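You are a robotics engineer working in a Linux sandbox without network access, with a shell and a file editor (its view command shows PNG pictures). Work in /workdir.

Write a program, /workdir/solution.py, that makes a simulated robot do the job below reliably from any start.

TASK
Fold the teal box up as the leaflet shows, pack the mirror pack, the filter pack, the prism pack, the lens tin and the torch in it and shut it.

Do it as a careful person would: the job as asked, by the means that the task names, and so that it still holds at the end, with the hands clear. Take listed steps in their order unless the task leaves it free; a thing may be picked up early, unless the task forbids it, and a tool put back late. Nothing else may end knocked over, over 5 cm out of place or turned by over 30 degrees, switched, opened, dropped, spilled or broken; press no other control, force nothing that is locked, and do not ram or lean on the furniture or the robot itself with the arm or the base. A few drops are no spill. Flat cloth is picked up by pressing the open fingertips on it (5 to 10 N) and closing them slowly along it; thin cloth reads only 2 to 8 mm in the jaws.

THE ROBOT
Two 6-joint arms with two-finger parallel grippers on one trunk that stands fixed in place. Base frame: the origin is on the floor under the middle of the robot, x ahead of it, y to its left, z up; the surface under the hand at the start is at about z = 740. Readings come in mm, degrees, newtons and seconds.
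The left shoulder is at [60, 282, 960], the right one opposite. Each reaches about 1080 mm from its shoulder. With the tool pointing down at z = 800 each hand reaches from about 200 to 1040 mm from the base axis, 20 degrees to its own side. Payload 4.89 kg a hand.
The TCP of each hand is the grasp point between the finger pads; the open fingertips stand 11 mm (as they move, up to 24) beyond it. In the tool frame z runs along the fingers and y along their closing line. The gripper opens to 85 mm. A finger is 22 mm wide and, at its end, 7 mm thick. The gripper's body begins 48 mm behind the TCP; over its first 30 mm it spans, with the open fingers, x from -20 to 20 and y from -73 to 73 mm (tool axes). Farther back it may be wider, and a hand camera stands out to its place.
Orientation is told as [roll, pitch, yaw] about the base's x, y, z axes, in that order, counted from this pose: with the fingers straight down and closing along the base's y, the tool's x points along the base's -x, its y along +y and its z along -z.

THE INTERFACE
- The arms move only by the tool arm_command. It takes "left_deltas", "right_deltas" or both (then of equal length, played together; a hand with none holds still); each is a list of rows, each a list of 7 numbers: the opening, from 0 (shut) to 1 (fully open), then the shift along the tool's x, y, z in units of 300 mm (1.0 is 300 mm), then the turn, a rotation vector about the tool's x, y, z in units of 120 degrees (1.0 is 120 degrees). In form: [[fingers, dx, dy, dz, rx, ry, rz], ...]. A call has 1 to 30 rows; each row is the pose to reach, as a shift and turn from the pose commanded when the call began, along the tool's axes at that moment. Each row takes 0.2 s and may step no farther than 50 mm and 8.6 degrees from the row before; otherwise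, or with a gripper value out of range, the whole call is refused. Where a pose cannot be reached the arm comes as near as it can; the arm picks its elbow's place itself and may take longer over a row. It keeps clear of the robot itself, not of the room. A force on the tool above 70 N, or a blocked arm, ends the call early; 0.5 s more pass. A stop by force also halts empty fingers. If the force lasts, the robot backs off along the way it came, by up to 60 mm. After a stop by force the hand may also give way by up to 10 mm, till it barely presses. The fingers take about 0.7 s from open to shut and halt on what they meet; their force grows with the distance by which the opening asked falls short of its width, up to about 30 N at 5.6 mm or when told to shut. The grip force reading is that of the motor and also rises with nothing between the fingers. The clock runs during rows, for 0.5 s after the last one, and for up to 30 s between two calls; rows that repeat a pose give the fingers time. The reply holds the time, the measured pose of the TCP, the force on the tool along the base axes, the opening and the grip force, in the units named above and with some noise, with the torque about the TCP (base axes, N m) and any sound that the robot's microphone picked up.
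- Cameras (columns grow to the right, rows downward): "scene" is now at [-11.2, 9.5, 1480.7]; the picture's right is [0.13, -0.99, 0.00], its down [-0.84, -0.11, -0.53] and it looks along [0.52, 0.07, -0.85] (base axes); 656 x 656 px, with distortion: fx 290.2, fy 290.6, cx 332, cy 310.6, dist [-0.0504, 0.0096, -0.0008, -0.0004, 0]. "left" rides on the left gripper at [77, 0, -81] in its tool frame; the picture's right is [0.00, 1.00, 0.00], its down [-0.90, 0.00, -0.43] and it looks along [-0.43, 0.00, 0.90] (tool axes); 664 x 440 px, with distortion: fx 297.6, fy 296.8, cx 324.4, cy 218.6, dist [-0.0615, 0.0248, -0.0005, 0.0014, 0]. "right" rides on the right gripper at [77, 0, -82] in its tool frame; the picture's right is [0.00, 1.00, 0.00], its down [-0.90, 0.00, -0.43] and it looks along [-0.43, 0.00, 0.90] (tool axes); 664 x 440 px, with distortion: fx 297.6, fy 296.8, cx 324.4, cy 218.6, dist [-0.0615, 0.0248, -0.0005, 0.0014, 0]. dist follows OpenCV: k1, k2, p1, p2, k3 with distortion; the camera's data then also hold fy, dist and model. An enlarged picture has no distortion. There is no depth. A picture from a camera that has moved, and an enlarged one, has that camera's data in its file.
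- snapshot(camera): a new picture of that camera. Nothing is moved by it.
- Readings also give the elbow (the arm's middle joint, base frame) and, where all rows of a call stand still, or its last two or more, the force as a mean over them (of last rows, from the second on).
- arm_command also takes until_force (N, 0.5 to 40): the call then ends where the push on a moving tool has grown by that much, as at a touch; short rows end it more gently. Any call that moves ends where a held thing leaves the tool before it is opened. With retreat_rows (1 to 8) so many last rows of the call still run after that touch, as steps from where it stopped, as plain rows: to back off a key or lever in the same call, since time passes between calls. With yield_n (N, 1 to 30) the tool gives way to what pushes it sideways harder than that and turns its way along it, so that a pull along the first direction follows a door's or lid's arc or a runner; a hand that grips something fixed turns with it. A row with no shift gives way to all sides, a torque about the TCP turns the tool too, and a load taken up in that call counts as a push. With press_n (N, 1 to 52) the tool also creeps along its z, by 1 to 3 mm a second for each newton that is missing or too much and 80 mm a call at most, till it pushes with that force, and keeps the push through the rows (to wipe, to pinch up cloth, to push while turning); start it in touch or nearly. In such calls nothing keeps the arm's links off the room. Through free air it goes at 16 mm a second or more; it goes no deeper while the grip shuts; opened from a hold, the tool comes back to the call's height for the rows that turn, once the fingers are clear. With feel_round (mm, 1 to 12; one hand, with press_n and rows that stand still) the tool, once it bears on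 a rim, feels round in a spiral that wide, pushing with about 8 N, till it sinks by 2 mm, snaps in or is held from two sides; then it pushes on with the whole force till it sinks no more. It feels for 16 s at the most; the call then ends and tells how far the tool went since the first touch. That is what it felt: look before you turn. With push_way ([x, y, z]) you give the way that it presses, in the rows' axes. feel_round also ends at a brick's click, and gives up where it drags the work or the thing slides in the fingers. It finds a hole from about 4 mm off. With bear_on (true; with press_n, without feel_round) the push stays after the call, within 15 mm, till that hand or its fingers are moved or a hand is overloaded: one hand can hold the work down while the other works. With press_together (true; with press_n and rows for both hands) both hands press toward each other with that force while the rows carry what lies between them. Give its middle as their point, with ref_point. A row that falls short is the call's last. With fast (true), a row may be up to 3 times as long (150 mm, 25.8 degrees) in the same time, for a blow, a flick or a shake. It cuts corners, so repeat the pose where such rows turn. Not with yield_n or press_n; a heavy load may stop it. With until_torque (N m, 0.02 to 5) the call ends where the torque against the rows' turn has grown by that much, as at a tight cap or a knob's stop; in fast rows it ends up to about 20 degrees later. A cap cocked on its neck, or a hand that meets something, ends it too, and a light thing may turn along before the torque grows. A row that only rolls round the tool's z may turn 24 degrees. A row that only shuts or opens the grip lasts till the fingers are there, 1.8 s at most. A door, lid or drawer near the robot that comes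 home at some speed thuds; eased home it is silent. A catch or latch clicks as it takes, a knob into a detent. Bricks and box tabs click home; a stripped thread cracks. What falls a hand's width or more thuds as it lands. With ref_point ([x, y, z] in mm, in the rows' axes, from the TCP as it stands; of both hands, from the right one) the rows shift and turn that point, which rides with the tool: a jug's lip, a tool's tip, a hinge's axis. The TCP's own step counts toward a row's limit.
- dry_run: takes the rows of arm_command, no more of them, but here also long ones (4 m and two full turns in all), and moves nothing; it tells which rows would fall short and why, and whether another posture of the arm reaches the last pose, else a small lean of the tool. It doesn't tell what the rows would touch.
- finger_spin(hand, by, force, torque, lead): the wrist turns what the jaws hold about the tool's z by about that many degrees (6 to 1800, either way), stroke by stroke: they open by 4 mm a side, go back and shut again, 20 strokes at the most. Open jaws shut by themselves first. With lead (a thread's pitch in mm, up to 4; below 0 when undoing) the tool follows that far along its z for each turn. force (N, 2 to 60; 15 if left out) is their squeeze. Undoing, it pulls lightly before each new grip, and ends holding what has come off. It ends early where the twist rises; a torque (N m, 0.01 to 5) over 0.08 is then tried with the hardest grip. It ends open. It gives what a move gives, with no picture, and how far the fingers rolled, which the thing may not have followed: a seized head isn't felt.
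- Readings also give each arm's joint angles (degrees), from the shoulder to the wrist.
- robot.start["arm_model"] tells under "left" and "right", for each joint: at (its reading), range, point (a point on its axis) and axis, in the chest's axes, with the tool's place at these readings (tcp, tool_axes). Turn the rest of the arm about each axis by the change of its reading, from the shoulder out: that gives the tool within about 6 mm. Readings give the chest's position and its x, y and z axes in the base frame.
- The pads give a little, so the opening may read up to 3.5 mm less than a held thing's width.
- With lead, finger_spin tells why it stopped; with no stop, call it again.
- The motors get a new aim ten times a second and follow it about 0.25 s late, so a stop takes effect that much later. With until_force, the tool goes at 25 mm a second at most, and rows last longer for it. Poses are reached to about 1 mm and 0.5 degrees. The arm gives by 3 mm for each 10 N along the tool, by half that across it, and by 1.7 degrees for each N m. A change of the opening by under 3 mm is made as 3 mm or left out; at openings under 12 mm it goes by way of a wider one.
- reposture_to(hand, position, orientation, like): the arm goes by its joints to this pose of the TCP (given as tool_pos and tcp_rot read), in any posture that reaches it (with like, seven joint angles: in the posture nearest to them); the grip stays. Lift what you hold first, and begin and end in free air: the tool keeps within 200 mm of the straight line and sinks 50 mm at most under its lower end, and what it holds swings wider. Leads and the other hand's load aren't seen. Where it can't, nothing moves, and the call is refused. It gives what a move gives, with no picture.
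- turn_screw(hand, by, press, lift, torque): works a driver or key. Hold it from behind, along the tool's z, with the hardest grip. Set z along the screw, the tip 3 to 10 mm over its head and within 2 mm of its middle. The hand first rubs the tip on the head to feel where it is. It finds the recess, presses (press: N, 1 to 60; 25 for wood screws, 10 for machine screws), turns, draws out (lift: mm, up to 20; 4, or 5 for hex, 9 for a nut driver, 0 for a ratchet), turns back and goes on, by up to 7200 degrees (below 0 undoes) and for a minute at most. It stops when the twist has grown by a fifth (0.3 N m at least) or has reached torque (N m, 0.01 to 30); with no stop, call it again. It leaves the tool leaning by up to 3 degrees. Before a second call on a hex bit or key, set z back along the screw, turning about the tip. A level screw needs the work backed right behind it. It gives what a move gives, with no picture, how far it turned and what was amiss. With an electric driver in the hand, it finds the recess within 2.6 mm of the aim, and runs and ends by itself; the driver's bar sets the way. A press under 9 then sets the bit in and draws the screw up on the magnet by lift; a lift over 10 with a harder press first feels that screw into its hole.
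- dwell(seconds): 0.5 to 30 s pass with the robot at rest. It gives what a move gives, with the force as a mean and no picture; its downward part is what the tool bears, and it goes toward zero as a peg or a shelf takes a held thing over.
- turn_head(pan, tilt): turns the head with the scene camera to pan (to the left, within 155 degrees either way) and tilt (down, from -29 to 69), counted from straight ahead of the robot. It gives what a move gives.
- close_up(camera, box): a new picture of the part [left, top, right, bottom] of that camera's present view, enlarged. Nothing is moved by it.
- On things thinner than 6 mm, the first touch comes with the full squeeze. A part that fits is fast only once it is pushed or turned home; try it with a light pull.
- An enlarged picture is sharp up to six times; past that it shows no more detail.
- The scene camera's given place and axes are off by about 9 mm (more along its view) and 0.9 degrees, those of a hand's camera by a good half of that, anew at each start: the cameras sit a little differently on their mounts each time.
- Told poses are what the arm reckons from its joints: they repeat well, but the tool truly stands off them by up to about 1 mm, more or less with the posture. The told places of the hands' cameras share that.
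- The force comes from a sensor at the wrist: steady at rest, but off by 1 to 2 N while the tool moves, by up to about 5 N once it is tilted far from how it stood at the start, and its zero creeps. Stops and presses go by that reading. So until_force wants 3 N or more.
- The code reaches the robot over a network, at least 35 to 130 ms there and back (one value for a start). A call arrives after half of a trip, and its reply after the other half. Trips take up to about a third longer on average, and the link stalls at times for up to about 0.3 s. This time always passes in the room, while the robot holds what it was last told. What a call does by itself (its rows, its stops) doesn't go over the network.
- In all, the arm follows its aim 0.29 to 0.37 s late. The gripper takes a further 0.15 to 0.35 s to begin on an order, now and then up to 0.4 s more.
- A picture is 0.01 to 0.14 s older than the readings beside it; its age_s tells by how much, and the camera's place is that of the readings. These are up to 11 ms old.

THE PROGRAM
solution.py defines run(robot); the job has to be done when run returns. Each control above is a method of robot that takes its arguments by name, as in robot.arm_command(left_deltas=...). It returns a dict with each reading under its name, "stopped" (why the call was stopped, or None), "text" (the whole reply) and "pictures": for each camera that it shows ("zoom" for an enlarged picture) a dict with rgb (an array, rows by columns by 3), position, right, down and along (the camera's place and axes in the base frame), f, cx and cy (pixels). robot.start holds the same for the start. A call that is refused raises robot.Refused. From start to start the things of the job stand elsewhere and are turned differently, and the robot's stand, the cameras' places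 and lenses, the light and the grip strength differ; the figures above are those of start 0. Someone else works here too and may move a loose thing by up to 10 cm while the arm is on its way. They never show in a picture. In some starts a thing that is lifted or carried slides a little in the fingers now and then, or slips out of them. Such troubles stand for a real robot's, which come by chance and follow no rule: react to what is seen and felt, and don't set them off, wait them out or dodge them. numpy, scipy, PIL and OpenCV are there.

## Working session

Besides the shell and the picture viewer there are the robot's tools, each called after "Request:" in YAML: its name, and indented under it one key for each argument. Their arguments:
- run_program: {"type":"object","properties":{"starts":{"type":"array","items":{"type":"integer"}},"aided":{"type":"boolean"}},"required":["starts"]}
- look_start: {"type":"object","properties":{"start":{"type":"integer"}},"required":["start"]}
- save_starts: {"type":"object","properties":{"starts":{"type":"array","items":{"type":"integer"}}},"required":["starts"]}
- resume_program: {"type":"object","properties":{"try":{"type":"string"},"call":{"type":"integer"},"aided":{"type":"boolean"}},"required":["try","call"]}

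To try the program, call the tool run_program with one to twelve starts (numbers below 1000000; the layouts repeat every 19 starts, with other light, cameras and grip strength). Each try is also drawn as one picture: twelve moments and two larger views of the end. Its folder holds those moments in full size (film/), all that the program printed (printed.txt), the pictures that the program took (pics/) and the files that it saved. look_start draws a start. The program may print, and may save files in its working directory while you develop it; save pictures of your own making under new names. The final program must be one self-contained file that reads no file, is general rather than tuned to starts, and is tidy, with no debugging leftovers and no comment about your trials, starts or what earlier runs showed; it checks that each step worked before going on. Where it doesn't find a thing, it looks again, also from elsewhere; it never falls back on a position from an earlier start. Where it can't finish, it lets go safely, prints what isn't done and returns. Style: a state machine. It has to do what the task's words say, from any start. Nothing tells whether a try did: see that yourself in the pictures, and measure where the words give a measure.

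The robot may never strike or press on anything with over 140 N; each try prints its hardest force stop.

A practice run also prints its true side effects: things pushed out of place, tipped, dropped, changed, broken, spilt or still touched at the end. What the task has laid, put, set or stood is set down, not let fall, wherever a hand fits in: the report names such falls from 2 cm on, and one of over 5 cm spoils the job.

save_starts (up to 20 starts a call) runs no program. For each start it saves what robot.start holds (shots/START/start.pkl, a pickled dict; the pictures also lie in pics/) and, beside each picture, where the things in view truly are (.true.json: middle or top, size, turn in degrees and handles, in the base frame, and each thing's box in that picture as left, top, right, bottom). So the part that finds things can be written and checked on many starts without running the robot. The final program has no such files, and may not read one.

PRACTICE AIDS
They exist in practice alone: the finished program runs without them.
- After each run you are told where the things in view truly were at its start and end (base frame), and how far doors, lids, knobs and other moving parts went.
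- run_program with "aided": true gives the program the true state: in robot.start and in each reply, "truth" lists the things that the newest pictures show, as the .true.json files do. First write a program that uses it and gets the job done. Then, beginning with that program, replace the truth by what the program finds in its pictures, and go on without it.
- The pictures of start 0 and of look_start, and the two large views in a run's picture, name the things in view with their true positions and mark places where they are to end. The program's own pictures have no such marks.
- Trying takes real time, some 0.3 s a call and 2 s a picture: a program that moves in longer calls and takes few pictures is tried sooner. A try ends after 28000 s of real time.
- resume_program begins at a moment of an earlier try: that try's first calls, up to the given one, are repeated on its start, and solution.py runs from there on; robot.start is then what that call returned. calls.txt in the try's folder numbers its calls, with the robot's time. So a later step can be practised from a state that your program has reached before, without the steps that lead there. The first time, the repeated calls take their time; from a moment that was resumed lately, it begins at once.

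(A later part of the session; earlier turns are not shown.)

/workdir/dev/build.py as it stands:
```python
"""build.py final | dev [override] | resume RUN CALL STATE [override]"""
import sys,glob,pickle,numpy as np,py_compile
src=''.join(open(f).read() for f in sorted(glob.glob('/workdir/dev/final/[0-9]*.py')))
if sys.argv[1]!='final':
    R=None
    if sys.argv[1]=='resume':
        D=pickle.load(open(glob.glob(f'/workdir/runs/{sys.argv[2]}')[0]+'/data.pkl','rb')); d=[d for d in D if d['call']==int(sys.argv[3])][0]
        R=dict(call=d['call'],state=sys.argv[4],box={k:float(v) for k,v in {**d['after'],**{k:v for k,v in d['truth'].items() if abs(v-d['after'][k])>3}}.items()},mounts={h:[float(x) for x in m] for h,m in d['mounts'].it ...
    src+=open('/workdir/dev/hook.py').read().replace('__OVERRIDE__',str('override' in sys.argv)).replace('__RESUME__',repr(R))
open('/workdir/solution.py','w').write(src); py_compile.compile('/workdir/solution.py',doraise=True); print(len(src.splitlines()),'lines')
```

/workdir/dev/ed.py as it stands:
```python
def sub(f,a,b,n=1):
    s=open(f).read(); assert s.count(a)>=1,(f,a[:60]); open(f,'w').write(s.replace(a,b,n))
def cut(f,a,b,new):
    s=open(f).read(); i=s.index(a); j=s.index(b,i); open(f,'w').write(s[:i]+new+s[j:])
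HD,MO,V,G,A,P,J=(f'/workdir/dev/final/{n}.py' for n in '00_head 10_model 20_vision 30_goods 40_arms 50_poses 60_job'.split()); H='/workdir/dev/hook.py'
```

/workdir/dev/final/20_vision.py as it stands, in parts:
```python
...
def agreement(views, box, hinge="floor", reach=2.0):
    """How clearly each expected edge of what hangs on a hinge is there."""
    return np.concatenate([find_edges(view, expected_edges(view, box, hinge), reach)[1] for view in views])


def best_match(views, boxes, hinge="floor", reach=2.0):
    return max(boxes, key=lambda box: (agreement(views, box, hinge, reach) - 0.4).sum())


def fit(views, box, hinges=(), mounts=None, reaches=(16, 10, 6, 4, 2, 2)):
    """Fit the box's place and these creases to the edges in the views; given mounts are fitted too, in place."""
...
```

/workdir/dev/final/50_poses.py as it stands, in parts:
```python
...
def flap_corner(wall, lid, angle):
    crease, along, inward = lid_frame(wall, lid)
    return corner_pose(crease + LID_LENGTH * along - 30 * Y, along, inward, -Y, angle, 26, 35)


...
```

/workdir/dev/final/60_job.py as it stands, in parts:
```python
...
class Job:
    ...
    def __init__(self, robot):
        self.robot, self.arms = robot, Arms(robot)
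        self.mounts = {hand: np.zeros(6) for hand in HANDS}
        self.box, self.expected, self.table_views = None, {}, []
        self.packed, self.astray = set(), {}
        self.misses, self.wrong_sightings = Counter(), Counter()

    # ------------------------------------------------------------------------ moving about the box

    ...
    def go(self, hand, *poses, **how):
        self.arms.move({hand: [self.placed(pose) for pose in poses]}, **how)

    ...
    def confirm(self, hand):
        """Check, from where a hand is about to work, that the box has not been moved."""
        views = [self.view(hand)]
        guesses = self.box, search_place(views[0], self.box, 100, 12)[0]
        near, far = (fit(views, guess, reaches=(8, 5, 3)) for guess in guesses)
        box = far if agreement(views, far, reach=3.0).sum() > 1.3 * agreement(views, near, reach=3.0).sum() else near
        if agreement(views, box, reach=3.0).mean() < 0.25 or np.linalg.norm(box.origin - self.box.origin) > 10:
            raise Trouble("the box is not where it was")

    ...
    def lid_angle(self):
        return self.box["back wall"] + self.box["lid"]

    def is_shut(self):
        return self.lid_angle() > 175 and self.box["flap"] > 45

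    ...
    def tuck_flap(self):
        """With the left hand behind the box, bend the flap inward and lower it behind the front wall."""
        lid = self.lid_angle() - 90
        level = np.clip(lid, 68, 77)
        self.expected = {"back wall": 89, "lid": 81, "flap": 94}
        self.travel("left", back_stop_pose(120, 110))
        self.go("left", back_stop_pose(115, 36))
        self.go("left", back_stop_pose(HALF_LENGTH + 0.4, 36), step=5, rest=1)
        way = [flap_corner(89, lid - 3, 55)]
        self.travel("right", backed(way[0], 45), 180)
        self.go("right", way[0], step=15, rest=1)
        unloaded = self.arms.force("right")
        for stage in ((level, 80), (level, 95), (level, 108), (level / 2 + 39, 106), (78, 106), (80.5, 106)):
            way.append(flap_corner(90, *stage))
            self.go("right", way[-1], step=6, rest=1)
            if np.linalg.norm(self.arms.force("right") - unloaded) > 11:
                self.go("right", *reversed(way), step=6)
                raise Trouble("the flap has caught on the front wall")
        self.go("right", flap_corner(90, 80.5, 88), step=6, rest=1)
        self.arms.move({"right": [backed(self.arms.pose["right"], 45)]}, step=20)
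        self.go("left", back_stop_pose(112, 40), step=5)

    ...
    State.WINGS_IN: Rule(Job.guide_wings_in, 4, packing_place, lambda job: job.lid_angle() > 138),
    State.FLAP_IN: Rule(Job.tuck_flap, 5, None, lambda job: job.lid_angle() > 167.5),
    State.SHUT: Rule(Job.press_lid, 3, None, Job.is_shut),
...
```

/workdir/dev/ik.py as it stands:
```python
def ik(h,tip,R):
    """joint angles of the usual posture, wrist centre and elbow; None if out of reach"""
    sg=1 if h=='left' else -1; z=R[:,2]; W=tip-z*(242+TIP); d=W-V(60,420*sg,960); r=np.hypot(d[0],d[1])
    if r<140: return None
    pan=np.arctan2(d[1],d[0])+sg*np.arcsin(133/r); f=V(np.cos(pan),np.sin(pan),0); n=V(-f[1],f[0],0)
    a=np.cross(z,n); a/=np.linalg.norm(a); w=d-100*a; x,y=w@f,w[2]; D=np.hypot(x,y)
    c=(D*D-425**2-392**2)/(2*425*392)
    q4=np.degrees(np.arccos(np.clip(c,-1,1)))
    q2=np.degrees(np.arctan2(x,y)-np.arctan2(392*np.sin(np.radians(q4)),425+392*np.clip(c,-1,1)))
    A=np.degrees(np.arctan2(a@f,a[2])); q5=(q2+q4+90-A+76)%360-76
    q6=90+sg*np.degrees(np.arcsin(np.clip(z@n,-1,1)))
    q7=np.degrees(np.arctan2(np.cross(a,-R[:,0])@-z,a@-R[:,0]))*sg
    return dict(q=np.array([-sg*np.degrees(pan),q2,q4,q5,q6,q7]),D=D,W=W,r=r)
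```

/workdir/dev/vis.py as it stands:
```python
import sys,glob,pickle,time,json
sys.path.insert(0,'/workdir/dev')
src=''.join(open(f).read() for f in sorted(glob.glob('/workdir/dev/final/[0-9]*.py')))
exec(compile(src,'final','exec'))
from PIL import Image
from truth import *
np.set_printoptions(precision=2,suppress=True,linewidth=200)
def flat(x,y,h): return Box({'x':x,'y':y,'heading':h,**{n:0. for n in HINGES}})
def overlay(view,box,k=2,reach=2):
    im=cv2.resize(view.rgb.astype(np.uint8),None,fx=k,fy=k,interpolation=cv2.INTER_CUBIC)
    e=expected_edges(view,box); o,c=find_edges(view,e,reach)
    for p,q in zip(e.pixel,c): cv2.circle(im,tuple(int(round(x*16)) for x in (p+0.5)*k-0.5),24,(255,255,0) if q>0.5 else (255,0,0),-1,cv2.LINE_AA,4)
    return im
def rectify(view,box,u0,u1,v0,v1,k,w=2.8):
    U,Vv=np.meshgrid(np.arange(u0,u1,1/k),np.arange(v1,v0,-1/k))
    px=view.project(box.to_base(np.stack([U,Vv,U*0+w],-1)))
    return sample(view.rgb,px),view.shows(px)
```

```bash
cd /workdir && python3 - <<'E'
exec(open('dev/ed.py').read())
cut(J,'        near, far = (fit(views, guess, reaches','        if agreement(views, box, reach=3.0).mean() < 0.25','''        box = best_match(views, [fit(views, guess, reaches=(8, 5, 3)) for guess in guesses], reach=3.0)
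''')
sub(J,'''        self.misses, self.wrong_sightings = Counter(), Counter()
''','''        self.misses, self.wrong_sightings = Counter(), Counter()
        self.flap_went_down = False
''')
sub(J,'''    def is_shut(self):''','''    def flap_is_in(self):
        return self.lid_angle() > (165 if self.flap_went_down else 169)

    def is_shut(self):''')
sub(J,'''        self.go("right", flap_corner(90, 80.5, 88), step=6, rest=1)
''','''        self.flap_went_down = True
        self.go("right", flap_corner(90, 80.5, 88), step=6, rest=1)
''')
sub(J,'lambda job: job.lid_angle() > 167.5','Job.flap_is_in')
E
sed -n '/== roll_front_wall  #184/,/INSPECT/p' runs/047_start54/log.txt | sed -n 8,22p | cut -c1-150; python3 dev/build.py final && python3 dev/mock.py 0; python3 dev/build.py dev
```

```text
    #191 486s l 35.4,30.2,6.7 F -8.7,-2.5,34.3 g0/31 | R -91.2,-10.1,67.8 F -1.5,0.2,0.8 g55/0 | fw=74 wt=75 iw=4 @520,291
    #192 488s l 35.5,30.3,6.7 F -8.3,-2.1,33.8 g0/31 | R -82.5,-9.9,52.6 F -1.5,-1.5,3.5 g55/0 | fw=78 wt=86 iw=9 @520,291
    #193 490s l 35.5,30.3,6.7 F -7.9,-2.2,33.7 g0/31 | R -81.3,-9.9,42.7 F 0.6,0.1,8.2 g56/2 | fw=78 wt=92 iw=14 @520,291
    #194 491s l 35.6,30.3,6.7 F -7.8,-2.0,33.4 g0/31 | R -77.9,-9.8,42.9 F -3.3,-2.3,10.8 g46/7 | fw=78 wt=88 iw=21 @520,291
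    #195 493s l 35.7,30.3,6.7 F -8.1,-2.0,33.8 g0/30 | R -76.5,-9.4,34.2 F -0.9,2.1,0.7 g35/4 | fw=86 wt=90 iw=34 @520,291 !! stopped in row 3 (right 
    #196 494s l 35.7,30.1,6.8 F -8.0,-2.1,34.0 g0/31 | R -76.3,-9.4,34.1 F 0.1,1.2,5.3 g35/4 | fw=86 wt=90 iw=33 @520,291
    #197 496s l 35.7,30.2,6.8 F -7.6,-2.1,34.2 g0/31 | R -75.5,-9.5,24.9 F -0.9,1.3,0.1 g32/3 | fw=88 wt=97 iw=38 @520,291 !! stopped in row 4 (right 
    #198 497s l 35.7,30.2,6.8 F -7.8,-2.2,33.9 g0/31 | R -76.7,-9.7,21.9 F 0.8,0.6,4.7 g32/1 | fw=88 wt=98 iw=43 @520,291
    #199 498s l 35.8,30.2,6.8 F -7.8,-2.1,33.8 g0/31 | R -78.2,-10.0,13.9 F 1.8,-0.4,4.5 g28/2 | fw=89 wt=97 iw=55 @520,291
    #200 499s l 35.8,30.2,6.8 F -7.6,-2.1,34.0 g0/31 | R -79.9,-9.9,12.0 F 5.4,0.0,5.7 g24/3 | fw=89 wt=97 iw=61 @520,291
    #201 500s l 35.8,30.2,6.8 F -7.8,-2.2,33.8 g0/31 | R -80.0,-9.9,12.2 F 10.8,1.3,4.1 g22/16 | fw=89 wt=93 iw=67 @520,291
    #202 501s l 35.8,30.2,6.8 F -7.5,-1.9,33.7 g0/31 | R -82.3,-9.8,13.3 F 9.3,-0.2,6.1 g18/21 | fw=89 wt=80 iw=87 @520,291
    #203 503s l 35.8,30.2,6.8 F -7.4,-1.9,33.7 g0/30 | R -86.3,-9.6,13.4 F 4.6,-0.9,9.0 g9/18 | fw=90 wt=72 iw=108 @520,291
    #204 504s l 35.8,30.2,6.8 F -7.3,-1.9,33.6 g0/31 | R -86.3,-9.6,13.3 F 4.3,-1.1,9.7 g9/18 | fw=90 wt=72 iw=108 @520,291
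    #205 506s l 35.9,30.3,6.8 F -7.2,-1.9,33.5 g0/30 | R -86.3,-9.9,13.6 F -0.1,0.1,0.8 g35/0 | fw=90 wt=78 iw=101 @521,291
1464 lines
start 0 10
  first right right 0.0
The box is packed and shut.
  t 1054 calls 417
1558 lines
```

Request:
run_program:
  starts: [100,101,102,103,104,105,106,107,108,109,110,111]
  aided: true

```text
start 100: the program ran to its end; ended at 1174 s after 530 calls; force stops 0; side effects: none; picture: runs/049_start100/film.png
truly, at the start (base frame, mm): teal box middle [512.0, 309.0, 741.0], turned -51.0 degrees; mirror pack middle [486.0, 62.0, 753.0], turned -20.0 degrees; teal box inside top [513.0, 310.0, 743.0], turned -51.0 degrees; filter pack middle [571.0, 32.0, 752.0], turned -20.0 degrees; prism pack middle [458.0, -18.0, 755.0], turned -20.0 degrees; lens tin middle [543.0, -49.0, 753.0], turned -20.0 degrees; torch middle [472.0, -113.0, 753.0], turned -20.0 degrees; teal box back wall middle [601.0, 382.0, 741.0], turned to -0.0 degrees (shut 90.0, open 0.0); teal box left back ear middle [531.0, 467.0, 741.0], turned to 0.0 degrees (shut 90.0, open 0.0); teal box left side middle [442.0, 394.0, 741.0], turned to 0.0 degrees (shut 90.0, open 0.0); cream goods tray middle [500.0, -33.0, 746.0], turned -20.0 degrees; teal box right back ear middle [671.0, 296.0, 741.0], turned to 0.0 degrees (shut 90.0, open 0.0); teal box right side middle [582.0, 223.0, 741.0], turned to 0.0 degrees (shut 90.0, open 0.0); teal box lid middle [687.0, 452.0, 741.0], turned to 0.0 degrees (shut 90.0, open 0.0); teal box left lid wing middle [626.0, 532.0, 741.0], turned to 0.0 degrees (shut 90.0, open 0.0); teal box front wall middle [422.0, 235.0, 741.0], turned to -0.0 degrees (shut 90.0, open 0.0)
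truly, at the end (base frame, mm): teal box middle [433.0, 295.0, 741.0], turned -89.0 degrees; teal box inside top [435.0, 295.0, 743.0], turned -89.0 degrees; cream goods tray middle [500.0, -33.0, 746.0], turned -20.0 degrees; teal box left lid wing middle [436.0, 378.0, 771.0], turned to 87.7 degrees (shut 90.0, open 0.0); teal box left side middle [432.0, 382.0, 766.0], turned to 89.2 degrees (shut 90.0, open 0.0); teal box lid middle [440.0, 295.0, 789.0], turned to 92.8 degrees (shut 90.0, open 0.0); teal box right side middle [434.0, 208.0, 766.0], turned to 89.2 degrees (shut 90.0, open 0.0); teal box right lid wing middle [438.0, 212.0, 771.0], turned to 87.7 degrees (shut 90.0, open 0.0); teal box wall top middle [345.0, 294.0, 790.0], turned to 90.2 degrees (shut 90.0, open 0.0); teal box back wall middle [526.0, 296.0, 766.0], turned to 87.4 degrees (shut 90.0, open 0.0); teal box lid flap middle [353.0, 294.0, 769.0], turned to 86.8 degrees (shut 90.0, open 0.0); teal box inner wall middle [348.0, 294.0, 766.0], turned to 89.0 degrees (shut 90.0, open 0.0); teal box front wall middle [341.0, 294.0, 766.0], turned to 89.4 degrees (shut 90.0, open 0.0); orange t-shirt middle [745.0, 755.0, 746.0], its own corners (two of the hem, then the upper outer ends) [[911.0, 879.0, 742.0], [579.0, 879.0, 742.0], [676.0, 776.0, 745.0], [814.0, 771.0, 745.0]], the middle of its top edge [745.0, 855.0, 746.0], 49% lying open; blue cloth middle [711.0, -309.0, 766.0], its own corners [[833.0, -305.0, 745.0], [725.0, -345.0, 745.0], [590.0, -335.0, 764.0], [723.0, -315.0, 792.0]], 20% lying open
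truly, parts that move: teal box back wall turns from 90 (shut) to 0 (open) degrees: -0 at the start, -0.4 to 88 on the way, 87.4 at the end; teal box left back ear turns from 90 (shut) to 0 (open) degrees: 0 at the start, -27.9 to 141.5 on the way, 89.4 at the end; teal box left side turns from 90 (shut) to 0 (open) degrees: 0 at the start, 0 to 146.7 on the way, 89.2 at the end; teal box right back ear turns from 90 (shut) to 0 (open) degrees: 0 at the start, -25 to 147 on the way, 89.4 at the end; teal box right side turns from 90 (shut) to 0 (open) degrees: 0 at the start, 0 to 145.1 on the way, 89.2 at the end; teal box lid turns from 90 (shut) to 0 (open) degrees: 0 at the start, -0.2 to 92.8 on the way, 92.8 at the end; teal box left lid wing turns from 90 (shut) to 0 (open) degrees: 0 at the start, 0 to 128 on the way, 87.7 at the end; teal box front wall turns from 90 (shut) to 0 (open) degrees: -0 at the start, -0 to 91.8 on the way, 89.4 at the end
 The box is packed and shut.

start 101: the program ran to its end; ended at 1155 s after 527 calls; force stops 0; side effects: none; picture: runs/049_start101/film.png
truly, at the start (base frame, mm): teal box middle [495.0, 92.0, 741.0], turned -50.0 degrees; mirror pack middle [482.0, -207.0, 753.0], turned -92.0 degrees; teal box inside top [496.0, 93.0, 743.0], turned -50.0 degrees; filter pack middle [479.0, -297.0, 752.0], turned -92.0 degrees; prism pack middle [397.0, -203.0, 755.0], turned -92.0 degrees; lens tin middle [394.0, -293.0, 753.0], turned -92.0 degrees; torch middle [310.0, -245.0, 753.0], turned -92.0 degrees; blue cloth middle [611.0, -459.0, 766.0], its own corners [[733.0, -455.0, 745.0], [625.0, -495.0, 745.0], [490.0, -485.0, 764.0], [623.0, -465.0, 792.0]], 20% lying open; grey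 tray middle [635.0, -485.0, 752.0], turned 180.0 degrees; teal box right back ear middle [654.0, 82.0, 741.0], turned to 0.0 degrees (shut 90.0, open 0.0); teal box right side middle [566.0, 7.0, 741.0], turned to 0.0 degrees (shut 90.0, open 0.0); teal box back wall middle [583.0, 167.0, 741.0], turned to -0.0 degrees (shut 90.0, open 0.0); teal box right lid wing middle [735.0, 163.0, 741.0], turned to 0.0 degrees (shut 90.0, open 0.0); cream goods tray middle [395.0, -248.0, 746.0], turned -92.0 degrees; teal box lid middle [668.0, 238.0, 741.0], turned to 0.0 degrees (shut 90.0, open 0.0); teal box right front ear middle [476.0, -68.0, 741.0], turned to -0.0 degrees (shut 90.0, open 0.0)
truly, at the end (base frame, mm): teal box middle [434.0, 294.0, 741.0], turned -88.0 degrees; teal box inside top [435.0, 294.0, 743.0], turned -88.0 degrees; teal box left lid wing middle [435.0, 377.0, 771.0], turned to 87.7 degrees (shut 90.0, open 0.0); teal box left side middle [431.0, 381.0, 766.0], turned to 89.6 degrees (shut 90.0, open 0.0); cream goods tray middle [395.0, -248.0, 746.0], turned -92.0 degrees; orange t-shirt middle [645.0, 605.0, 746.0], its own corners (two of the hem, then the upper outer ends) [[811.0, 729.0, 742.0], [479.0, 729.0, 742.0], [576.0, 626.0, 745.0], [714.0, 621.0, 745.0]], the middle of its top edge [645.0, 705.0, 746.0], 49% lying open; teal box lid middle [441.0, 294.0, 789.0], turned to 92.7 degrees (shut 90.0, open 0.0); teal box right side middle [436.0, 207.0, 766.0], turned to 89.5 degrees (shut 90.0, open 0.0); teal box right lid wing middle [440.0, 211.0, 771.0], turned to 87.7 degrees (shut 90.0, open 0.0); teal box wall top middle [345.0, 292.0, 789.0], turned to 92.9 degrees (shut 90.0, open 0.0); teal box back wall middle [526.0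, 296.0, 766.0], turned to 87.3 degrees (shut 90.0, open 0.0); teal box lid flap middle [353.0, 292.0, 770.0], turned to 86.9 degrees (shut 90.0, open 0.0); teal box inner wall middle [349.0, 292.0, 766.0], turned to 86.2 degrees (shut 90.0, open 0.0); teal box front wall middle [342.0, 291.0, 766.0], turned to 89.4 degrees (shut 90.0, open 0.0)
truly, parts that move: teal box right back ear turns from 90 (shut) to 0 (open) degrees: 0 at the start, -27.2 to 147.2 on the way, 89.4 at the end; teal box right side turns from 90 (shut) to 0 (open) degrees: 0 at the start, 0 to 145.9 on the way, 89.5 at the end; teal box back wall turns from 90 (shut) to 0 (open) degrees: -0 at the start, -0.2 to 87.3 on the way, 87.3 at the end; teal box right lid wing turns from 90 (shut) to 0 (open) degrees: 0 at the start, 0 to 126.9 on the way, 87.7 at the end; teal box lid turns from 90 (shut) to 0 (open) degrees: 0 at the start, -0.2 to 92.7 on the way, 92.7 at the end; teal box right front ear turns from 90 (shut) to 0 (open) degrees: -0 at the start, -27.2 to 137.8 on the way, 89.6 at the end; teal box inner wall turns from 90 (shut) to 0 (open) degrees: 0 at the start, 0 to 109 on the way, 86.2 at the end; teal box wall top turns from 90 (shut) to 0 (open) degrees: -0 at the start, -0 to 96.6 on the way, 92.9 at the end
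 The box is packed and shut.

start 102: the program ran to its end; ended at 1130 s after 515 calls; force stops 0; side effects: none; picture: runs/049_start102/film.png
truly, at the start (base frame, mm): teal box middle [420.0, 222.0, 741.0], turned -47.0 degrees; mirror pack middle [482.0, -100.0, 753.0], turned -93.0 degrees; teal box inside top [421.0, 223.0, 743.0], turned -47.0 degrees; filter pack middle [478.0, -190.0, 752.0], turned -93.0 degrees; prism pack middle [397.0, -96.0, 755.0], turned -93.0 degrees; lens tin middle [393.0, -186.0, 753.0], turned -93.0 degrees; torch middle [310.0, -137.0, 753.0], turned -93.0 degrees; blue cloth middle [611.0, -359.0, 766.0], its own corners [[733.0, -355.0, 745.0], [625.0, -395.0, 745.0], [490.0, -385.0, 764.0], [623.0, -365.0, 792.0]], 20% lying open; grey tray middle [635.0, -385.0, 752.0], turned 180.0 degrees; cream goods tray middle [395.0, -141.0, 746.0], turned -93.0 degrees; teal box right side middle [495.0, 141.0, 741.0], turned to 0.0 degrees (shut 90.0, open 0.0); teal box right back ear middle [580.0, 220.0, 741.0], turned to 0.0 degrees (shut 90.0, open 0.0); teal box right front ear middle [409.0, 61.0, 741.0], turned to -0.0 degrees (shut 90.0, open 0.0); teal box back wall middle [505.0, 301.0, 741.0], turned to -0.0 degrees (shut 90.0, open 0.0); teal box right lid wing middle [657.0, 305.0, 741.0], turned to 0.0 degrees (shut 90.0, open 0.0); teal box front wall middle [335.0, 143.0, 741.0], turned to -0.0 degrees (shut 90.0, open 0.0)
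truly, at the end (base frame, mm): teal box middle [435.0, 291.0, 741.0], turned -90.0 degrees; teal box inside top [436.0, 291.0, 743.0], turned -90.0 degrees; cream goods tray middle [395.0, -141.0, 746.0], turned -93.0 degrees; teal box left lid wing middle [438.0, 374.0, 771.0], turned to 87.7 degrees (shut 90.0, open 0.0); teal box left side middle [434.0, 378.0, 766.0], turned to 89.5 degrees (shut 90.0, open 0.0); orange t-shirt middle [645.0, 705.0, 746.0], its own corners (two of the hem, then the upper outer ends) [[811.0, 829.0, 742.0], [479.0, 829.0, 742.0], [576.0, 726.0, 745.0], [714.0, 721.0, 745.0]], the middle of its top edge [645.0, 805.0, 746.0], 49% lying open; teal box lid middle [442.0, 291.0, 789.0], turned to 92.7 degrees (shut 90.0, open 0.0); teal box right side middle [435.0, 205.0, 766.0], turned to 89.5 degrees (shut 90.0, open 0.0); teal box right lid wing middle [439.0, 209.0, 771.0], turned to 87.7 degrees (shut 90.0, open 0.0); teal box wall top middle [346.0, 291.0, 789.0], turned to 90.8 degrees (shut 90.0, open 0.0); teal box back wall middle [527.0, 292.0, 766.0], turned to 87.4 degrees (shut 90.0, open 0.0); teal box lid flap middle [355.0, 291.0, 770.0], turned to 86.9 degrees (shut 90.0, open 0.0); teal box inner wall middle [350.0, 291.0, 766.0], turned to 88.3 degrees (shut 90.0, open 0.0); teal box front wall middle [343.0, 291.0, 766.0], turned to 89.4 degrees (shut 90.0, open 0.0); blue cloth middle [611.0, -359.0, 766.0], its own corners [[733.0, -355.0, 745.0], [625.0, -395.0, 745.0], [490.0, -385.0, 764.0], [623.0, -365.0, 792.0]], 20% lying open; grey tray middle [635.0, -385.0, 752.0], turned 180.0 degrees
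truly, parts that move: teal box right side turns from 90 (shut) to 0 (open) degrees: 0 at the start, 0 to 146.5 on the way, 89.5 at the end; teal box right back ear turns from 90 (shut) to 0 (open) degrees: 0 at the start, -27.9 to 146.7 on the way, 89.4 at the end; teal box right front ear turns from 90 (shut) to 0 (open) degrees: -0 at the start, -27.9 to 136.1 on the way, 89.6 at the end; teal box back wall turns from 90 (shut) to 0 (open) degrees: -0 at the start, -0.1 to 87.4 on the way, 87.4 at the end; teal box right lid wing turns from 90 (shut) to 0 (open) degrees: 0 at the start, 0 to 126.6 on the way, 87.7 at the end; teal box front wall turns from 90 (shut) to 0 (open) degrees: -0 at the start, -0 to 91.6 on the way, 89.4 at the end; teal box inner wall turns from 90 (shut) to 0 (open) degrees: 0 at the start, 0 to 109.6 on the way, 88.3 at the end; teal box wall top turns from 90 (shut) to 0 (open) degrees: -0 at the start, -0 to 97.1 on the way, 90.8 at the end
 The box is packed and shut.

start 103: the program ran to its end; ended at 1314 s after 594 calls; force stops 0; side effects: none; picture: runs/049_start103/film.png
truly, at the start (base frame, mm): teal box middle [535.0, 177.0, 741.0], turned -83.0 degrees; mirror pack middle [479.0, -131.0, 753.0], turned -92.0 degrees; teal box inside top [537.0, 177.0, 743.0], turned -83.0 degrees; filter pack middle [476.0, -221.0, 752.0], turned -92.0 degrees; prism pack middle [394.0, -128.0, 755.0], turned -92.0 degrees; lens tin middle [391.0, -218.0, 753.0], turned -92.0 degrees; torch middle [308.0, -169.0, 753.0], turned -92.0 degrees; teal box back wall middle [650.0, 191.0, 741.0], turned to -0.0 degrees (shut 90.0, open 0.0); teal box right back ear middle [663.0, 81.0, 741.0], turned to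 0.0 degrees (shut 90.0, open 0.0); teal box left back ear middle [636.0, 301.0, 741.0], turned to 0.0 degrees (shut 90.0, open 0.0); teal box right side middle [548.0, 67.0, 741.0], turned to 0.0 degrees (shut 90.0, open 0.0); cream goods tray middle [393.0, -173.0, 746.0], turned -92.0 degrees; teal box left side middle [522.0, 287.0, 741.0], turned to 0.0 degrees (shut 90.0, open 0.0); teal box lid middle [760.0, 204.0, 741.0], turned to 0.0 degrees (shut 90.0, open 0.0); teal box right lid wing middle [775.0, 105.0, 741.0], turned to 0.0 degrees (shut 90.0, open 0.0); blue cloth middle [611.0, -409.0, 766.0], its own corners [[733.0, -405.0, 745.0], [625.0, -445.0, 745.0], [490.0, -435.0, 764.0], [623.0, -415.0, 792.0]], 20% lying open
truly, at the end (base frame, mm): teal box middle [441.0, 291.0, 741.0], turned -90.0 degrees; mirror pack middle [494.0, 322.0, 752.0], turned -176.0 degrees; teal box inside top [443.0, 291.0, 743.0], turned -90.0 degrees; filter pack middle [398.0, 324.0, 751.0], turned 176.0 degrees; prism pack middle [446.0, 283.0, 754.0], turned -177.0 degrees; lens tin middle [497.0, 254.0, 752.0], turned -95.0 degrees; torch middle [404.0, 247.0, 752.0], turned -178.0 degrees; cream goods tray middle [393.0, -173.0, 746.0], turned -92.0 degrees; teal box left lid wing middle [580.0, 378.0, 864.0], turned to 72.8 degrees (shut 90.0, open 0.0); teal box left side middle [441.0, 380.0, 765.0], turned to 82.7 degrees (shut 90.0, open 0.0); teal box left back ear middle [532.0, 354.0, 769.0], turned to 85.2 degrees (shut 90.0, open 0.0); orange t-shirt middle [645.0, 655.0, 746.0], its own corners (two of the hem, then the upper outer ends) [[811.0, 779.0, 742.0], [479.0, 779.0, 742.0], [576.0, 676.0, 745.0], [714.0, 671.0, 745.0]], the middle of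 its top edge [645.0, 755.0, 746.0], 49% lying open; teal box left front ear middle [348.0, 351.0, 769.0], turned to 79.8 degrees (shut 90.0, open 0.0); teal box right lid wing middle [580.0, 203.0, 864.0], turned to 71.4 degrees (shut 90.0, open 0.0); teal box lid flap middle [607.0, 291.0, 949.0], turned to 72.3 degrees (shut 90.0, open 0.0); teal box right side middle [442.0, 201.0, 765.0], turned to 81.7 degrees (shut 90.0, open 0.0)
truly, parts that move: teal box back wall turns from 90 (shut) to 0 (open) degrees: -0 at the start, -0.1 to 85.4 on the way, 40.3 at the end; teal box right back ear turns from 90 (shut) to 0 (open) degrees: 0 at the start, -21.2 to 146.6 on the way, 87.3 at the end; teal box left back ear turns from 90 (shut) to 0 (open) degrees: 0 at the start, -31.5 to 143.2 on the way, 85.2 at the end; teal box right side turns from 90 (shut) to 0 (open) degrees: 0 at the start, 0 to 143.7 on the way, 81.7 at the end; teal box left side turns from 90 (shut) to 0 (open) degrees: 0 at the start, 0 to 147.5 on the way, 82.7 at the end; teal box lid turns from 90 (shut) to 0 (open) degrees: 0 at the start, -0.2 to 68.4 on the way, 31.9 at the end; teal box right lid wing turns from 90 (shut) to 0 (open) degrees: 0 at the start, 0 to 125.9 on the way, 71.4 at the end; teal box right front ear turns from 90 (shut) to 0 (open) degrees: -0 at the start, -21.2 to 136.9 on the way, 81.1 at the end
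 Not done: guiding the wings into the box; tucking the flap in; pressing the lid shut.

start 104: the program ran to its end; ended at 1189 s after 519 calls; force stops 0; side effects: none; picture: runs/049_start104/film.png
truly, at the start (base frame, mm): teal box middle [570.0, 221.0, 741.0], turned -83.0 degrees; mirror pack middle [539.0, -159.0, 753.0], turned -96.0 degrees; teal box inside top [572.0, 221.0, 743.0], turned -83.0 degrees; filter pack middle [529.0, -249.0, 752.0], turned -96.0 degrees; prism pack middle [454.0, -150.0, 755.0], turned -96.0 degrees; lens tin middle [445.0, -240.0, 753.0], turned -96.0 degrees; torch middle [365.0, -187.0, 753.0], turned -96.0 degrees; blue cloth middle [661.0, -408.0, 766.0], its own corners [[783.0, -405.0, 745.0], [675.0, -445.0, 745.0], [540.0, -435.0, 764.0], [673.0, -415.0, 792.0]], 20% lying open; grey tray middle [685.0, -435.0, 752.0], turned -180.0 degrees; teal box right side middle [584.0, 111.0, 741.0], turned to 0.0 degrees (shut 90.0, open 0.0); teal box right back ear middle [699.0, 126.0, 741.0], turned to 0.0 degrees (shut 90.0, open 0.0); teal box back wall middle [685.0, 236.0, 741.0], turned to -0.0 degrees (shut 90.0, open 0.0); teal box right front ear middle [468.0, 96.0, 741.0], turned to -0.0 degrees (shut 90.0, open 0.0); teal box front wall middle [455.0, 206.0, 741.0], turned to -0.0 degrees (shut 90.0, open 0.0); teal box wall top middle [428.0, 202.0, 741.0], turned to -0.0 degrees (shut 90.0, open 0.0); teal box left side middle [556.0, 330.0, 741.0], turned to 0.0 degrees (shut 90.0, open 0.0)
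truly, at the end (base frame, mm): teal box middle [436.0, 297.0, 741.0], turned -89.0 degrees; teal box inside top [437.0, 297.0, 743.0], turned -89.0 degrees; cream goods tray middle [450.0, -195.0, 746.0], turned -96.0 degrees; teal box left lid wing middle [439.0, 379.0, 771.0], turned to 87.7 degrees (shut 90.0, open 0.0); teal box left side middle [435.0, 383.0, 766.0], turned to 89.5 degrees (shut 90.0, open 0.0); teal box lid middle [443.0, 297.0, 789.0], turned to 92.8 degrees (shut 90.0, open 0.0); teal box right side middle [437.0, 210.0, 766.0], turned to 89.2 degrees (shut 90.0, open 0.0); teal box right lid wing middle [441.0, 214.0, 771.0], turned to 87.7 degrees (shut 90.0, open 0.0); orange t-shirt middle [695.0, 655.0, 746.0], its own corners (two of the hem, then the upper outer ends) [[861.0, 779.0, 742.0], [528.0, 779.0, 742.0], [626.0, 676.0, 745.0], [763.0, 672.0, 745.0]], the middle of its top edge [695.0, 755.0, 746.0], 49% lying open; teal box wall top middle [347.0, 296.0, 790.0], turned to 90.2 degrees (shut 90.0, open 0.0); teal box back wall middle [528.0, 298.0, 766.0], turned to 87.4 degrees (shut 90.0, open 0.0); teal box lid flap middle [355.0, 296.0, 769.0], turned to 86.8 degrees (shut 90.0, open 0.0); teal box inner wall middle [351.0, 296.0, 766.0], turned to 89.0 degrees (shut 90.0, open 0.0); teal box front wall middle [344.0, 296.0, 766.0], turned to 89.4 degrees (shut 90.0, open 0.0)
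truly, parts that move: teal box right side turns from 90 (shut) to 0 (open) degrees: 0 at the start, 0 to 145.5 on the way, 89.2 at the end; teal box right back ear turns from 90 (shut) to 0 (open) degrees: 0 at the start, -26.1 to 145.4 on the way, 89.4 at the end; teal box back wall turns from 90 (shut) to 0 (open) degrees: -0 at the start, -0.1 to 90.5 on the way, 87.4 at the end; teal box right front ear turns from 90 (shut) to 0 (open) degrees: -0 at the start, -26.1 to 137.3 on the way, 89.6 at the end; teal box front wall turns from 90 (shut) to 0 (open) degrees: -0 at the start, -0 to 91.2 on the way, 89.4 at the end; teal box wall top turns from 90 (shut) to 0 (open) degrees: -0 at the start, -0 to 97.2 on the way, 90.2 at the end; teal box left side turns from 90 (shut) to 0 (open) degrees: 0 at the start, 0 to 146.7 on the way, 89.5 at the end; teal box inner wall turns from 90 (shut) to 0 (open) degrees: 0 at the start, 0 to 109.3 on the way, 89 at the end
 The box is packed and shut.

start 105: the program ran to its end; ended at 1174 s after 527 calls; force stops 0; side effects: none; picture: runs/049_start105/film.png
truly, at the start (base frame, mm): teal box middle [405.0, 253.0, 741.0], turned -77.0 degrees; mirror pack middle [489.0, 39.0, 753.0], turned -89.0 degrees; teal box inside top [407.0, 253.0, 743.0], turned -77.0 degrees; filter pack middle [489.0, -51.0, 752.0], turned -89.0 degrees; prism pack middle [404.0, 38.0, 755.0], turned -89.0 degrees; lens tin middle [404.0, -52.0, 753.0], turned -89.0 degrees; torch middle [319.0, -8.0, 753.0], turned -89.0 degrees; teal box lid middle [625.0, 304.0, 741.0], turned to 0.0 degrees (shut 90.0, open 0.0); teal box left lid wing middle [606.0, 403.0, 741.0], turned to 0.0 degrees (shut 90.0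, open 0.0); teal box back wall middle [518.0, 279.0, 741.0], turned to -0.0 degrees (shut 90.0, open 0.0); teal box left back ear middle [492.0, 386.0, 741.0], turned to 0.0 degrees (shut 90.0, open 0.0); teal box lid flap middle [729.0, 328.0, 741.0], turned to 0.0 degrees (shut 90.0, open 0.0); teal box right lid wing middle [651.0, 206.0, 741.0], turned to 0.0 degrees (shut 90.0, open 0.0); cream goods tray middle [404.0, -7.0, 746.0], turned -89.0 degrees; teal box right back ear middle [542.0, 171.0, 741.0], turned to 0.0 degrees (shut 90.0, open 0.0); teal box left side middle [380.0, 361.0, 741.0], turned to 0.0 degrees (shut 90.0, open 0.0)
truly, at the end (base frame, mm): teal box middle [438.0, 293.0, 741.0], turned -92.0 degrees; teal box inside top [440.0, 293.0, 743.0], turned -92.0 degrees; cream goods tray middle [404.0, -7.0, 746.0], turned -89.0 degrees; teal box left lid wing middle [445.0, 375.0, 770.0], turned to 87.7 degrees (shut 90.0, open 0.0); teal box left side middle [441.0, 379.0, 766.0], turned to 89.3 degrees (shut 90.0, open 0.0); teal box lid middle [445.0, 292.0, 789.0], turned to 92.9 degrees (shut 90.0, open 0.0); teal box right side middle [435.0, 206.0, 766.0], turned to 89.3 degrees (shut 90.0, open 0.0); teal box right lid wing middle [439.0, 210.0, 770.0], turned to 87.7 degrees (shut 90.0, open 0.0); teal box wall top middle [350.0, 296.0, 790.0], turned to 90.4 degrees (shut 90.0, open 0.0); teal box lid flap middle [358.0, 296.0, 769.0], turned to 86.7 degrees (shut 90.0, open 0.0); teal box inner wall middle [353.0, 296.0, 766.0], turned to 88.7 degrees (shut 90.0, open 0.0); teal box front wall middle [346.0, 296.0, 766.0], turned to 89.4 degrees (shut 90.0, open 0.0); teal box back wall middle [531.0, 289.0, 766.0], turned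 to 87.4 degrees (shut 90.0, open 0.0); orange t-shirt middle [695.0, 755.0, 746.0], its own corners (two of the hem, then the upper outer ends) [[861.0, 879.0, 742.0], [529.0, 879.0, 742.0], [626.0, 776.0, 745.0], [764.0, 771.0, 745.0]], the middle of its top edge [695.0, 855.0, 746.0], 49% lying open; blue cloth middle [661.0, -309.0, 766.0], its own corners [[783.0, -305.0, 745.0], [675.0, -345.0, 745.0], [540.0, -335.0, 764.0], [673.0, -315.0, 792.0]], 20% lying open; grey tray middle [685.0, -335.0, 752.0], turned 180.0 degrees
truly, parts that move: teal box lid turns from 90 (shut) to 0 (open) degrees: 0 at the start, -0.2 to 92.9 on the way, 92.9 at the end; teal box left lid wing turns from 90 (shut) to 0 (open) degrees: 0 at the start, 0 to 128.6 on the way, 87.7 at the end; teal box back wall turns from 90 (shut) to 0 (open) degrees: -0 at the start, -0.2 to 88.2 on the way, 87.4 at the end; teal box left back ear turns from 90 (shut) to 0 (open) degrees: 0 at the start, -27.9 to 140.2 on the way, 89.4 at the end; teal box lid flap turns from 90 (shut) to 0 (open) degrees: 0 at the start, 0 to 123.9 on the way, 86.7 at the end; teal box right lid wing turns from 90 (shut) to 0 (open) degrees: 0 at the start, 0 to 126.1 on the way, 87.7 at the end; teal box right back ear turns from 90 (shut) to 0 (open) degrees: 0 at the start, -21.7 to 146.8 on the way, 89.4 at the end; teal box left side turns from 90 (shut) to 0 (open) degrees: 0 at the start, 0 to 146.6 on the way, 89.3 at the end
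 The box is packed and shut.

start 106: the program ran to its end; ended at 1216 s after 532 calls; force stops 0; side effects: none; picture: runs/049_start106/film.png
truly, at the start (base frame, mm): teal box middle [548.0, 189.0, 741.0], turned -24.0 degrees; mirror pack middle [521.0, -119.0, 753.0], turned -83.0 degrees; teal box inside top [549.0, 191.0, 743.0], turned -24.0 degrees; filter pack middle [532.0, -208.0, 752.0], turned -83.0 degrees; prism pack middle [437.0, -128.0, 755.0], turned -83.0 degrees; lens tin middle [447.0, -218.0, 753.0], turned -83.0 degrees; torch middle [357.0, -183.0, 753.0], turned -83.0 degrees; blue cloth middle [661.0, -409.0, 766.0], its own corners [[783.0, -405.0, 745.0], [675.0, -445.0, 745.0], [540.0, -435.0, 764.0], [673.0, -415.0, 792.0]], 20% lying open; teal box front wall middle [501.0, 84.0, 741.0], turned to -0.0 degrees (shut 90.0, open 0.0); grey tray middle [685.0, -435.0, 752.0], turned 180.0 degrees; teal box wall top middle [489.0, 59.0, 741.0], turned to -0.0 degrees (shut 90.0, open 0.0); teal box right side middle [649.0, 144.0, 741.0], turned to 0.0 degrees (shut 90.0, open 0.0); teal box left side middle [447.0, 235.0, 741.0], turned to 0.0 degrees (shut 90.0, open 0.0); teal box right front ear middle [601.0, 37.0, 741.0], turned to -0.0 degrees (shut 90.0, open 0.0); teal box inner wall middle [478.0, 34.0, 741.0], turned to 0.0 degrees (shut 90.0, open 0.0); teal box left front ear middle [399.0, 128.0, 741.0], turned to -0.0 degrees (shut 90.0, open 0.0)
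truly, at the end (base frame, mm): teal box middle [436.0, 293.0, 741.0], turned -88.0 degrees; teal box inside top [438.0, 293.0, 743.0], turned -88.0 degrees; cream goods tray middle [442.0, -173.0, 746.0], turned -83.0 degrees; teal box left lid wing middle [438.0, 376.0, 771.0], turned to 87.7 degrees (shut 90.0, open 0.0); teal box left side middle [434.0, 380.0, 766.0], turned to 89.4 degrees (shut 90.0, open 0.0); teal box lid middle [443.0, 293.0, 789.0], turned to 92.8 degrees (shut 90.0, open 0.0); teal box right side middle [438.0, 206.0, 766.0], turned to 89.5 degrees (shut 90.0, open 0.0); teal box right lid wing middle [442.0, 210.0, 771.0], turned to 87.7 degrees (shut 90.0, open 0.0); orange t-shirt middle [695.0, 655.0, 746.0], its own corners (two of the hem, then the upper outer ends) [[861.0, 779.0, 742.0], [529.0, 779.0, 742.0], [626.0, 676.0, 745.0], [764.0, 671.0, 745.0]], the middle of its top edge [695.0, 755.0, 746.0], 49% lying open; teal box wall top middle [347.0, 291.0, 789.0], turned to 92.1 degrees (shut 90.0, open 0.0); teal box back wall middle [529.0, 295.0, 766.0], turned to 87.3 degrees (shut 90.0, open 0.0); teal box lid flap middle [356.0, 291.0, 769.0], turned to 86.8 degrees (shut 90.0, open 0.0); teal box inner wall middle [351.0, 291.0, 766.0], turned to 87.1 degrees (shut 90.0, open 0.0); teal box front wall middle [344.0, 290.0, 766.0], turned to 89.4 degrees (shut 90.0, open 0.0)
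truly, parts that move: teal box front wall turns from 90 (shut) to 0 (open) degrees: -0 at the start, -0 to 91.6 on the way, 89.4 at the end; teal box wall top turns from 90 (shut) to 0 (open) degrees: -0 at the start, -0 to 97.3 on the way, 92.1 at the end; teal box right side turns from 90 (shut) to 0 (open) degrees: 0 at the start, 0 to 146.5 on the way, 89.5 at the end; teal box left side turns from 90 (shut) to 0 (open) degrees: 0 at the start, 0 to 145.7 on the way, 89.4 at the end; teal box right front ear turns from 90 (shut) to 0 (open) degrees: -0 at the start, -27.9 to 136.3 on the way, 89.6 at the end; teal box inner wall turns from 90 (shut) to 0 (open) degrees: 0 at the start, 0 to 108.1 on the way, 87.1 at the end; teal box left front ear turns from 90 (shut) to 0 (open) degrees: -0 at the start, -26.9 to 136 on the way, 89.6 at the end; teal box back wall turns from 90 (shut) to 0 (open) degrees: -0 at the start, -0.2 to 87.3 on the way, 87.3 at the end
 The box is packed and shut.

start 107: the program ran to its end; ended at 1244 s after 563 calls; force stops 0; side effects: none; picture: runs/049_start107/film.png
truly, at the start (base frame, mm): teal box middle [447.0, 220.0, 741.0], turned -58.0 degrees; mirror pack middle [396.0, -66.0, 753.0], turned -1.0 degrees; teal box inside top [448.0, 221.0, 743.0], turned -58.0 degrees; filter pack middle [486.0, -67.0, 752.0], turned -1.0 degrees; prism pack middle [395.0, -151.0, 755.0], turned -1.0 degrees; lens tin middle [485.0, -152.0, 753.0], turned -1.0 degrees; torch middle [439.0, -237.0, 753.0], turned -1.0 degrees; blue cloth middle [711.0, -359.0, 766.0], its own corners [[833.0, -355.0, 745.0], [725.0, -395.0, 745.0], [590.0, -385.0, 764.0], [723.0, -365.0, 792.0]], 20% lying open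; teal box lid middle [639.0, 340.0, 741.0], turned to 0.0 degrees (shut 90.0, open 0.0); teal box back wall middle [545.0, 282.0, 741.0], turned to -0.0 degrees (shut 90.0, open 0.0); teal box right lid wing middle [695.0, 256.0, 741.0], turned to 0.0 degrees (shut 90.0, open 0.0); teal box right back ear middle [603.0, 188.0, 741.0], turned to 0.0 degrees (shut 90.0, open 0.0); grey tray middle [735.0, -385.0, 752.0], turned 180.0 degrees; teal box left lid wing middle [588.0, 427.0, 741.0], turned to 0.0 degrees (shut 90.0, open 0.0); teal box left back ear middle [486.0, 375.0, 741.0], turned to 0.0 degrees (shut 90.0, open 0.0); teal box lid flap middle [729.0, 396.0, 741.0], turned to 0.0 degrees (shut 90.0, open 0.0)
truly, at the end (base frame, mm): teal box middle [438.0, 296.0, 741.0], turned -89.0 degrees; teal box inside top [440.0, 296.0, 743.0], turned -89.0 degrees; cream goods tray middle [440.0, -152.0, 746.0], turned -1.0 degrees; teal box left lid wing middle [441.0, 378.0, 770.0], turned to 87.7 degrees (shut 90.0, open 0.0); teal box left side middle [437.0, 382.0, 766.0], turned to 89.5 degrees (shut 90.0, open 0.0); teal box lid middle [445.0, 296.0, 789.0], turned to 92.7 degrees (shut 90.0, open 0.0); teal box right side middle [440.0, 209.0, 766.0], turned to 89.4 degrees (shut 90.0, open 0.0); teal box right lid wing middle [443.0, 213.0, 770.0], turned to 87.7 degrees (shut 90.0, open 0.0); teal box wall top middle [350.0, 294.0, 789.0], turned to 92.0 degrees (shut 90.0, open 0.0); teal box back wall middle [531.0, 297.0, 766.0], turned to 87.6 degrees (shut 90.0, open 0.0); teal box lid flap middle [358.0, 294.0, 769.0], turned to 87.0 degrees (shut 90.0, open 0.0); teal box inner wall middle [354.0, 294.0, 766.0], turned to 87.2 degrees (shut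 90.0, open 0.0); teal box front wall middle [346.0, 294.0, 766.0], turned to 89.4 degrees (shut 90.0, open 0.0); orange t-shirt middle [745.0, 705.0, 746.0], its own corners (two of the hem, then the upper outer ends) [[911.0, 829.0, 742.0], [579.0, 829.0, 742.0], [676.0, 726.0, 745.0], [814.0, 721.0, 745.0]], the middle of its top edge [745.0, 805.0, 746.0], 49% lying open; blue cloth middle [711.0, -359.0, 766.0], its own corners [[833.0, -355.0, 745.0], [725.0, -395.0, 745.0], [590.0, -385.0, 764.0], [723.0, -365.0, 792.0]], 20% lying open
truly, parts that move: teal box lid turns from 90 (shut) to 0 (open) degrees: 0 at the start, -0.2 to 92.7 on the way, 92.7 at the end; teal box back wall turns from 90 (shut) to 0 (open) degrees: -0 at the start, -0.2 to 90.5 on the way, 87.6 at the end; teal box right lid wing turns from 90 (shut) to 0 (open) degrees: 0 at the start, 0 to 127.7 on the way, 87.7 at the end; teal box right back ear turns from 90 (shut) to 0 (open) degrees: 0 at the start, -27.9 to 143.8 on the way, 89.4 at the end; teal box left lid wing turns from 90 (shut) to 0 (open) degrees: 0 at the start, 0 to 127.9 on the way, 87.7 at the end; teal box left back ear turns from 90 (shut) to 0 (open) degrees: 0 at the start, -27.3 to 146.4 on the way, 89.4 at the end; teal box lid flap turns from 90 (shut) to 0 (open) degrees: 0 at the start, 0 to 124.1 on the way, 87 at the end; teal box right front ear turns from 90 (shut) to 0 (open) degrees: -0 at the start, -27.9 to 137.5 on the way, 89.6 at the end
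 The box is packed and shut.

start 108: the program ran to its end; ended at 1156 s after 513 calls; force stops 0; side effects: none; picture: runs/049_start108/film.png
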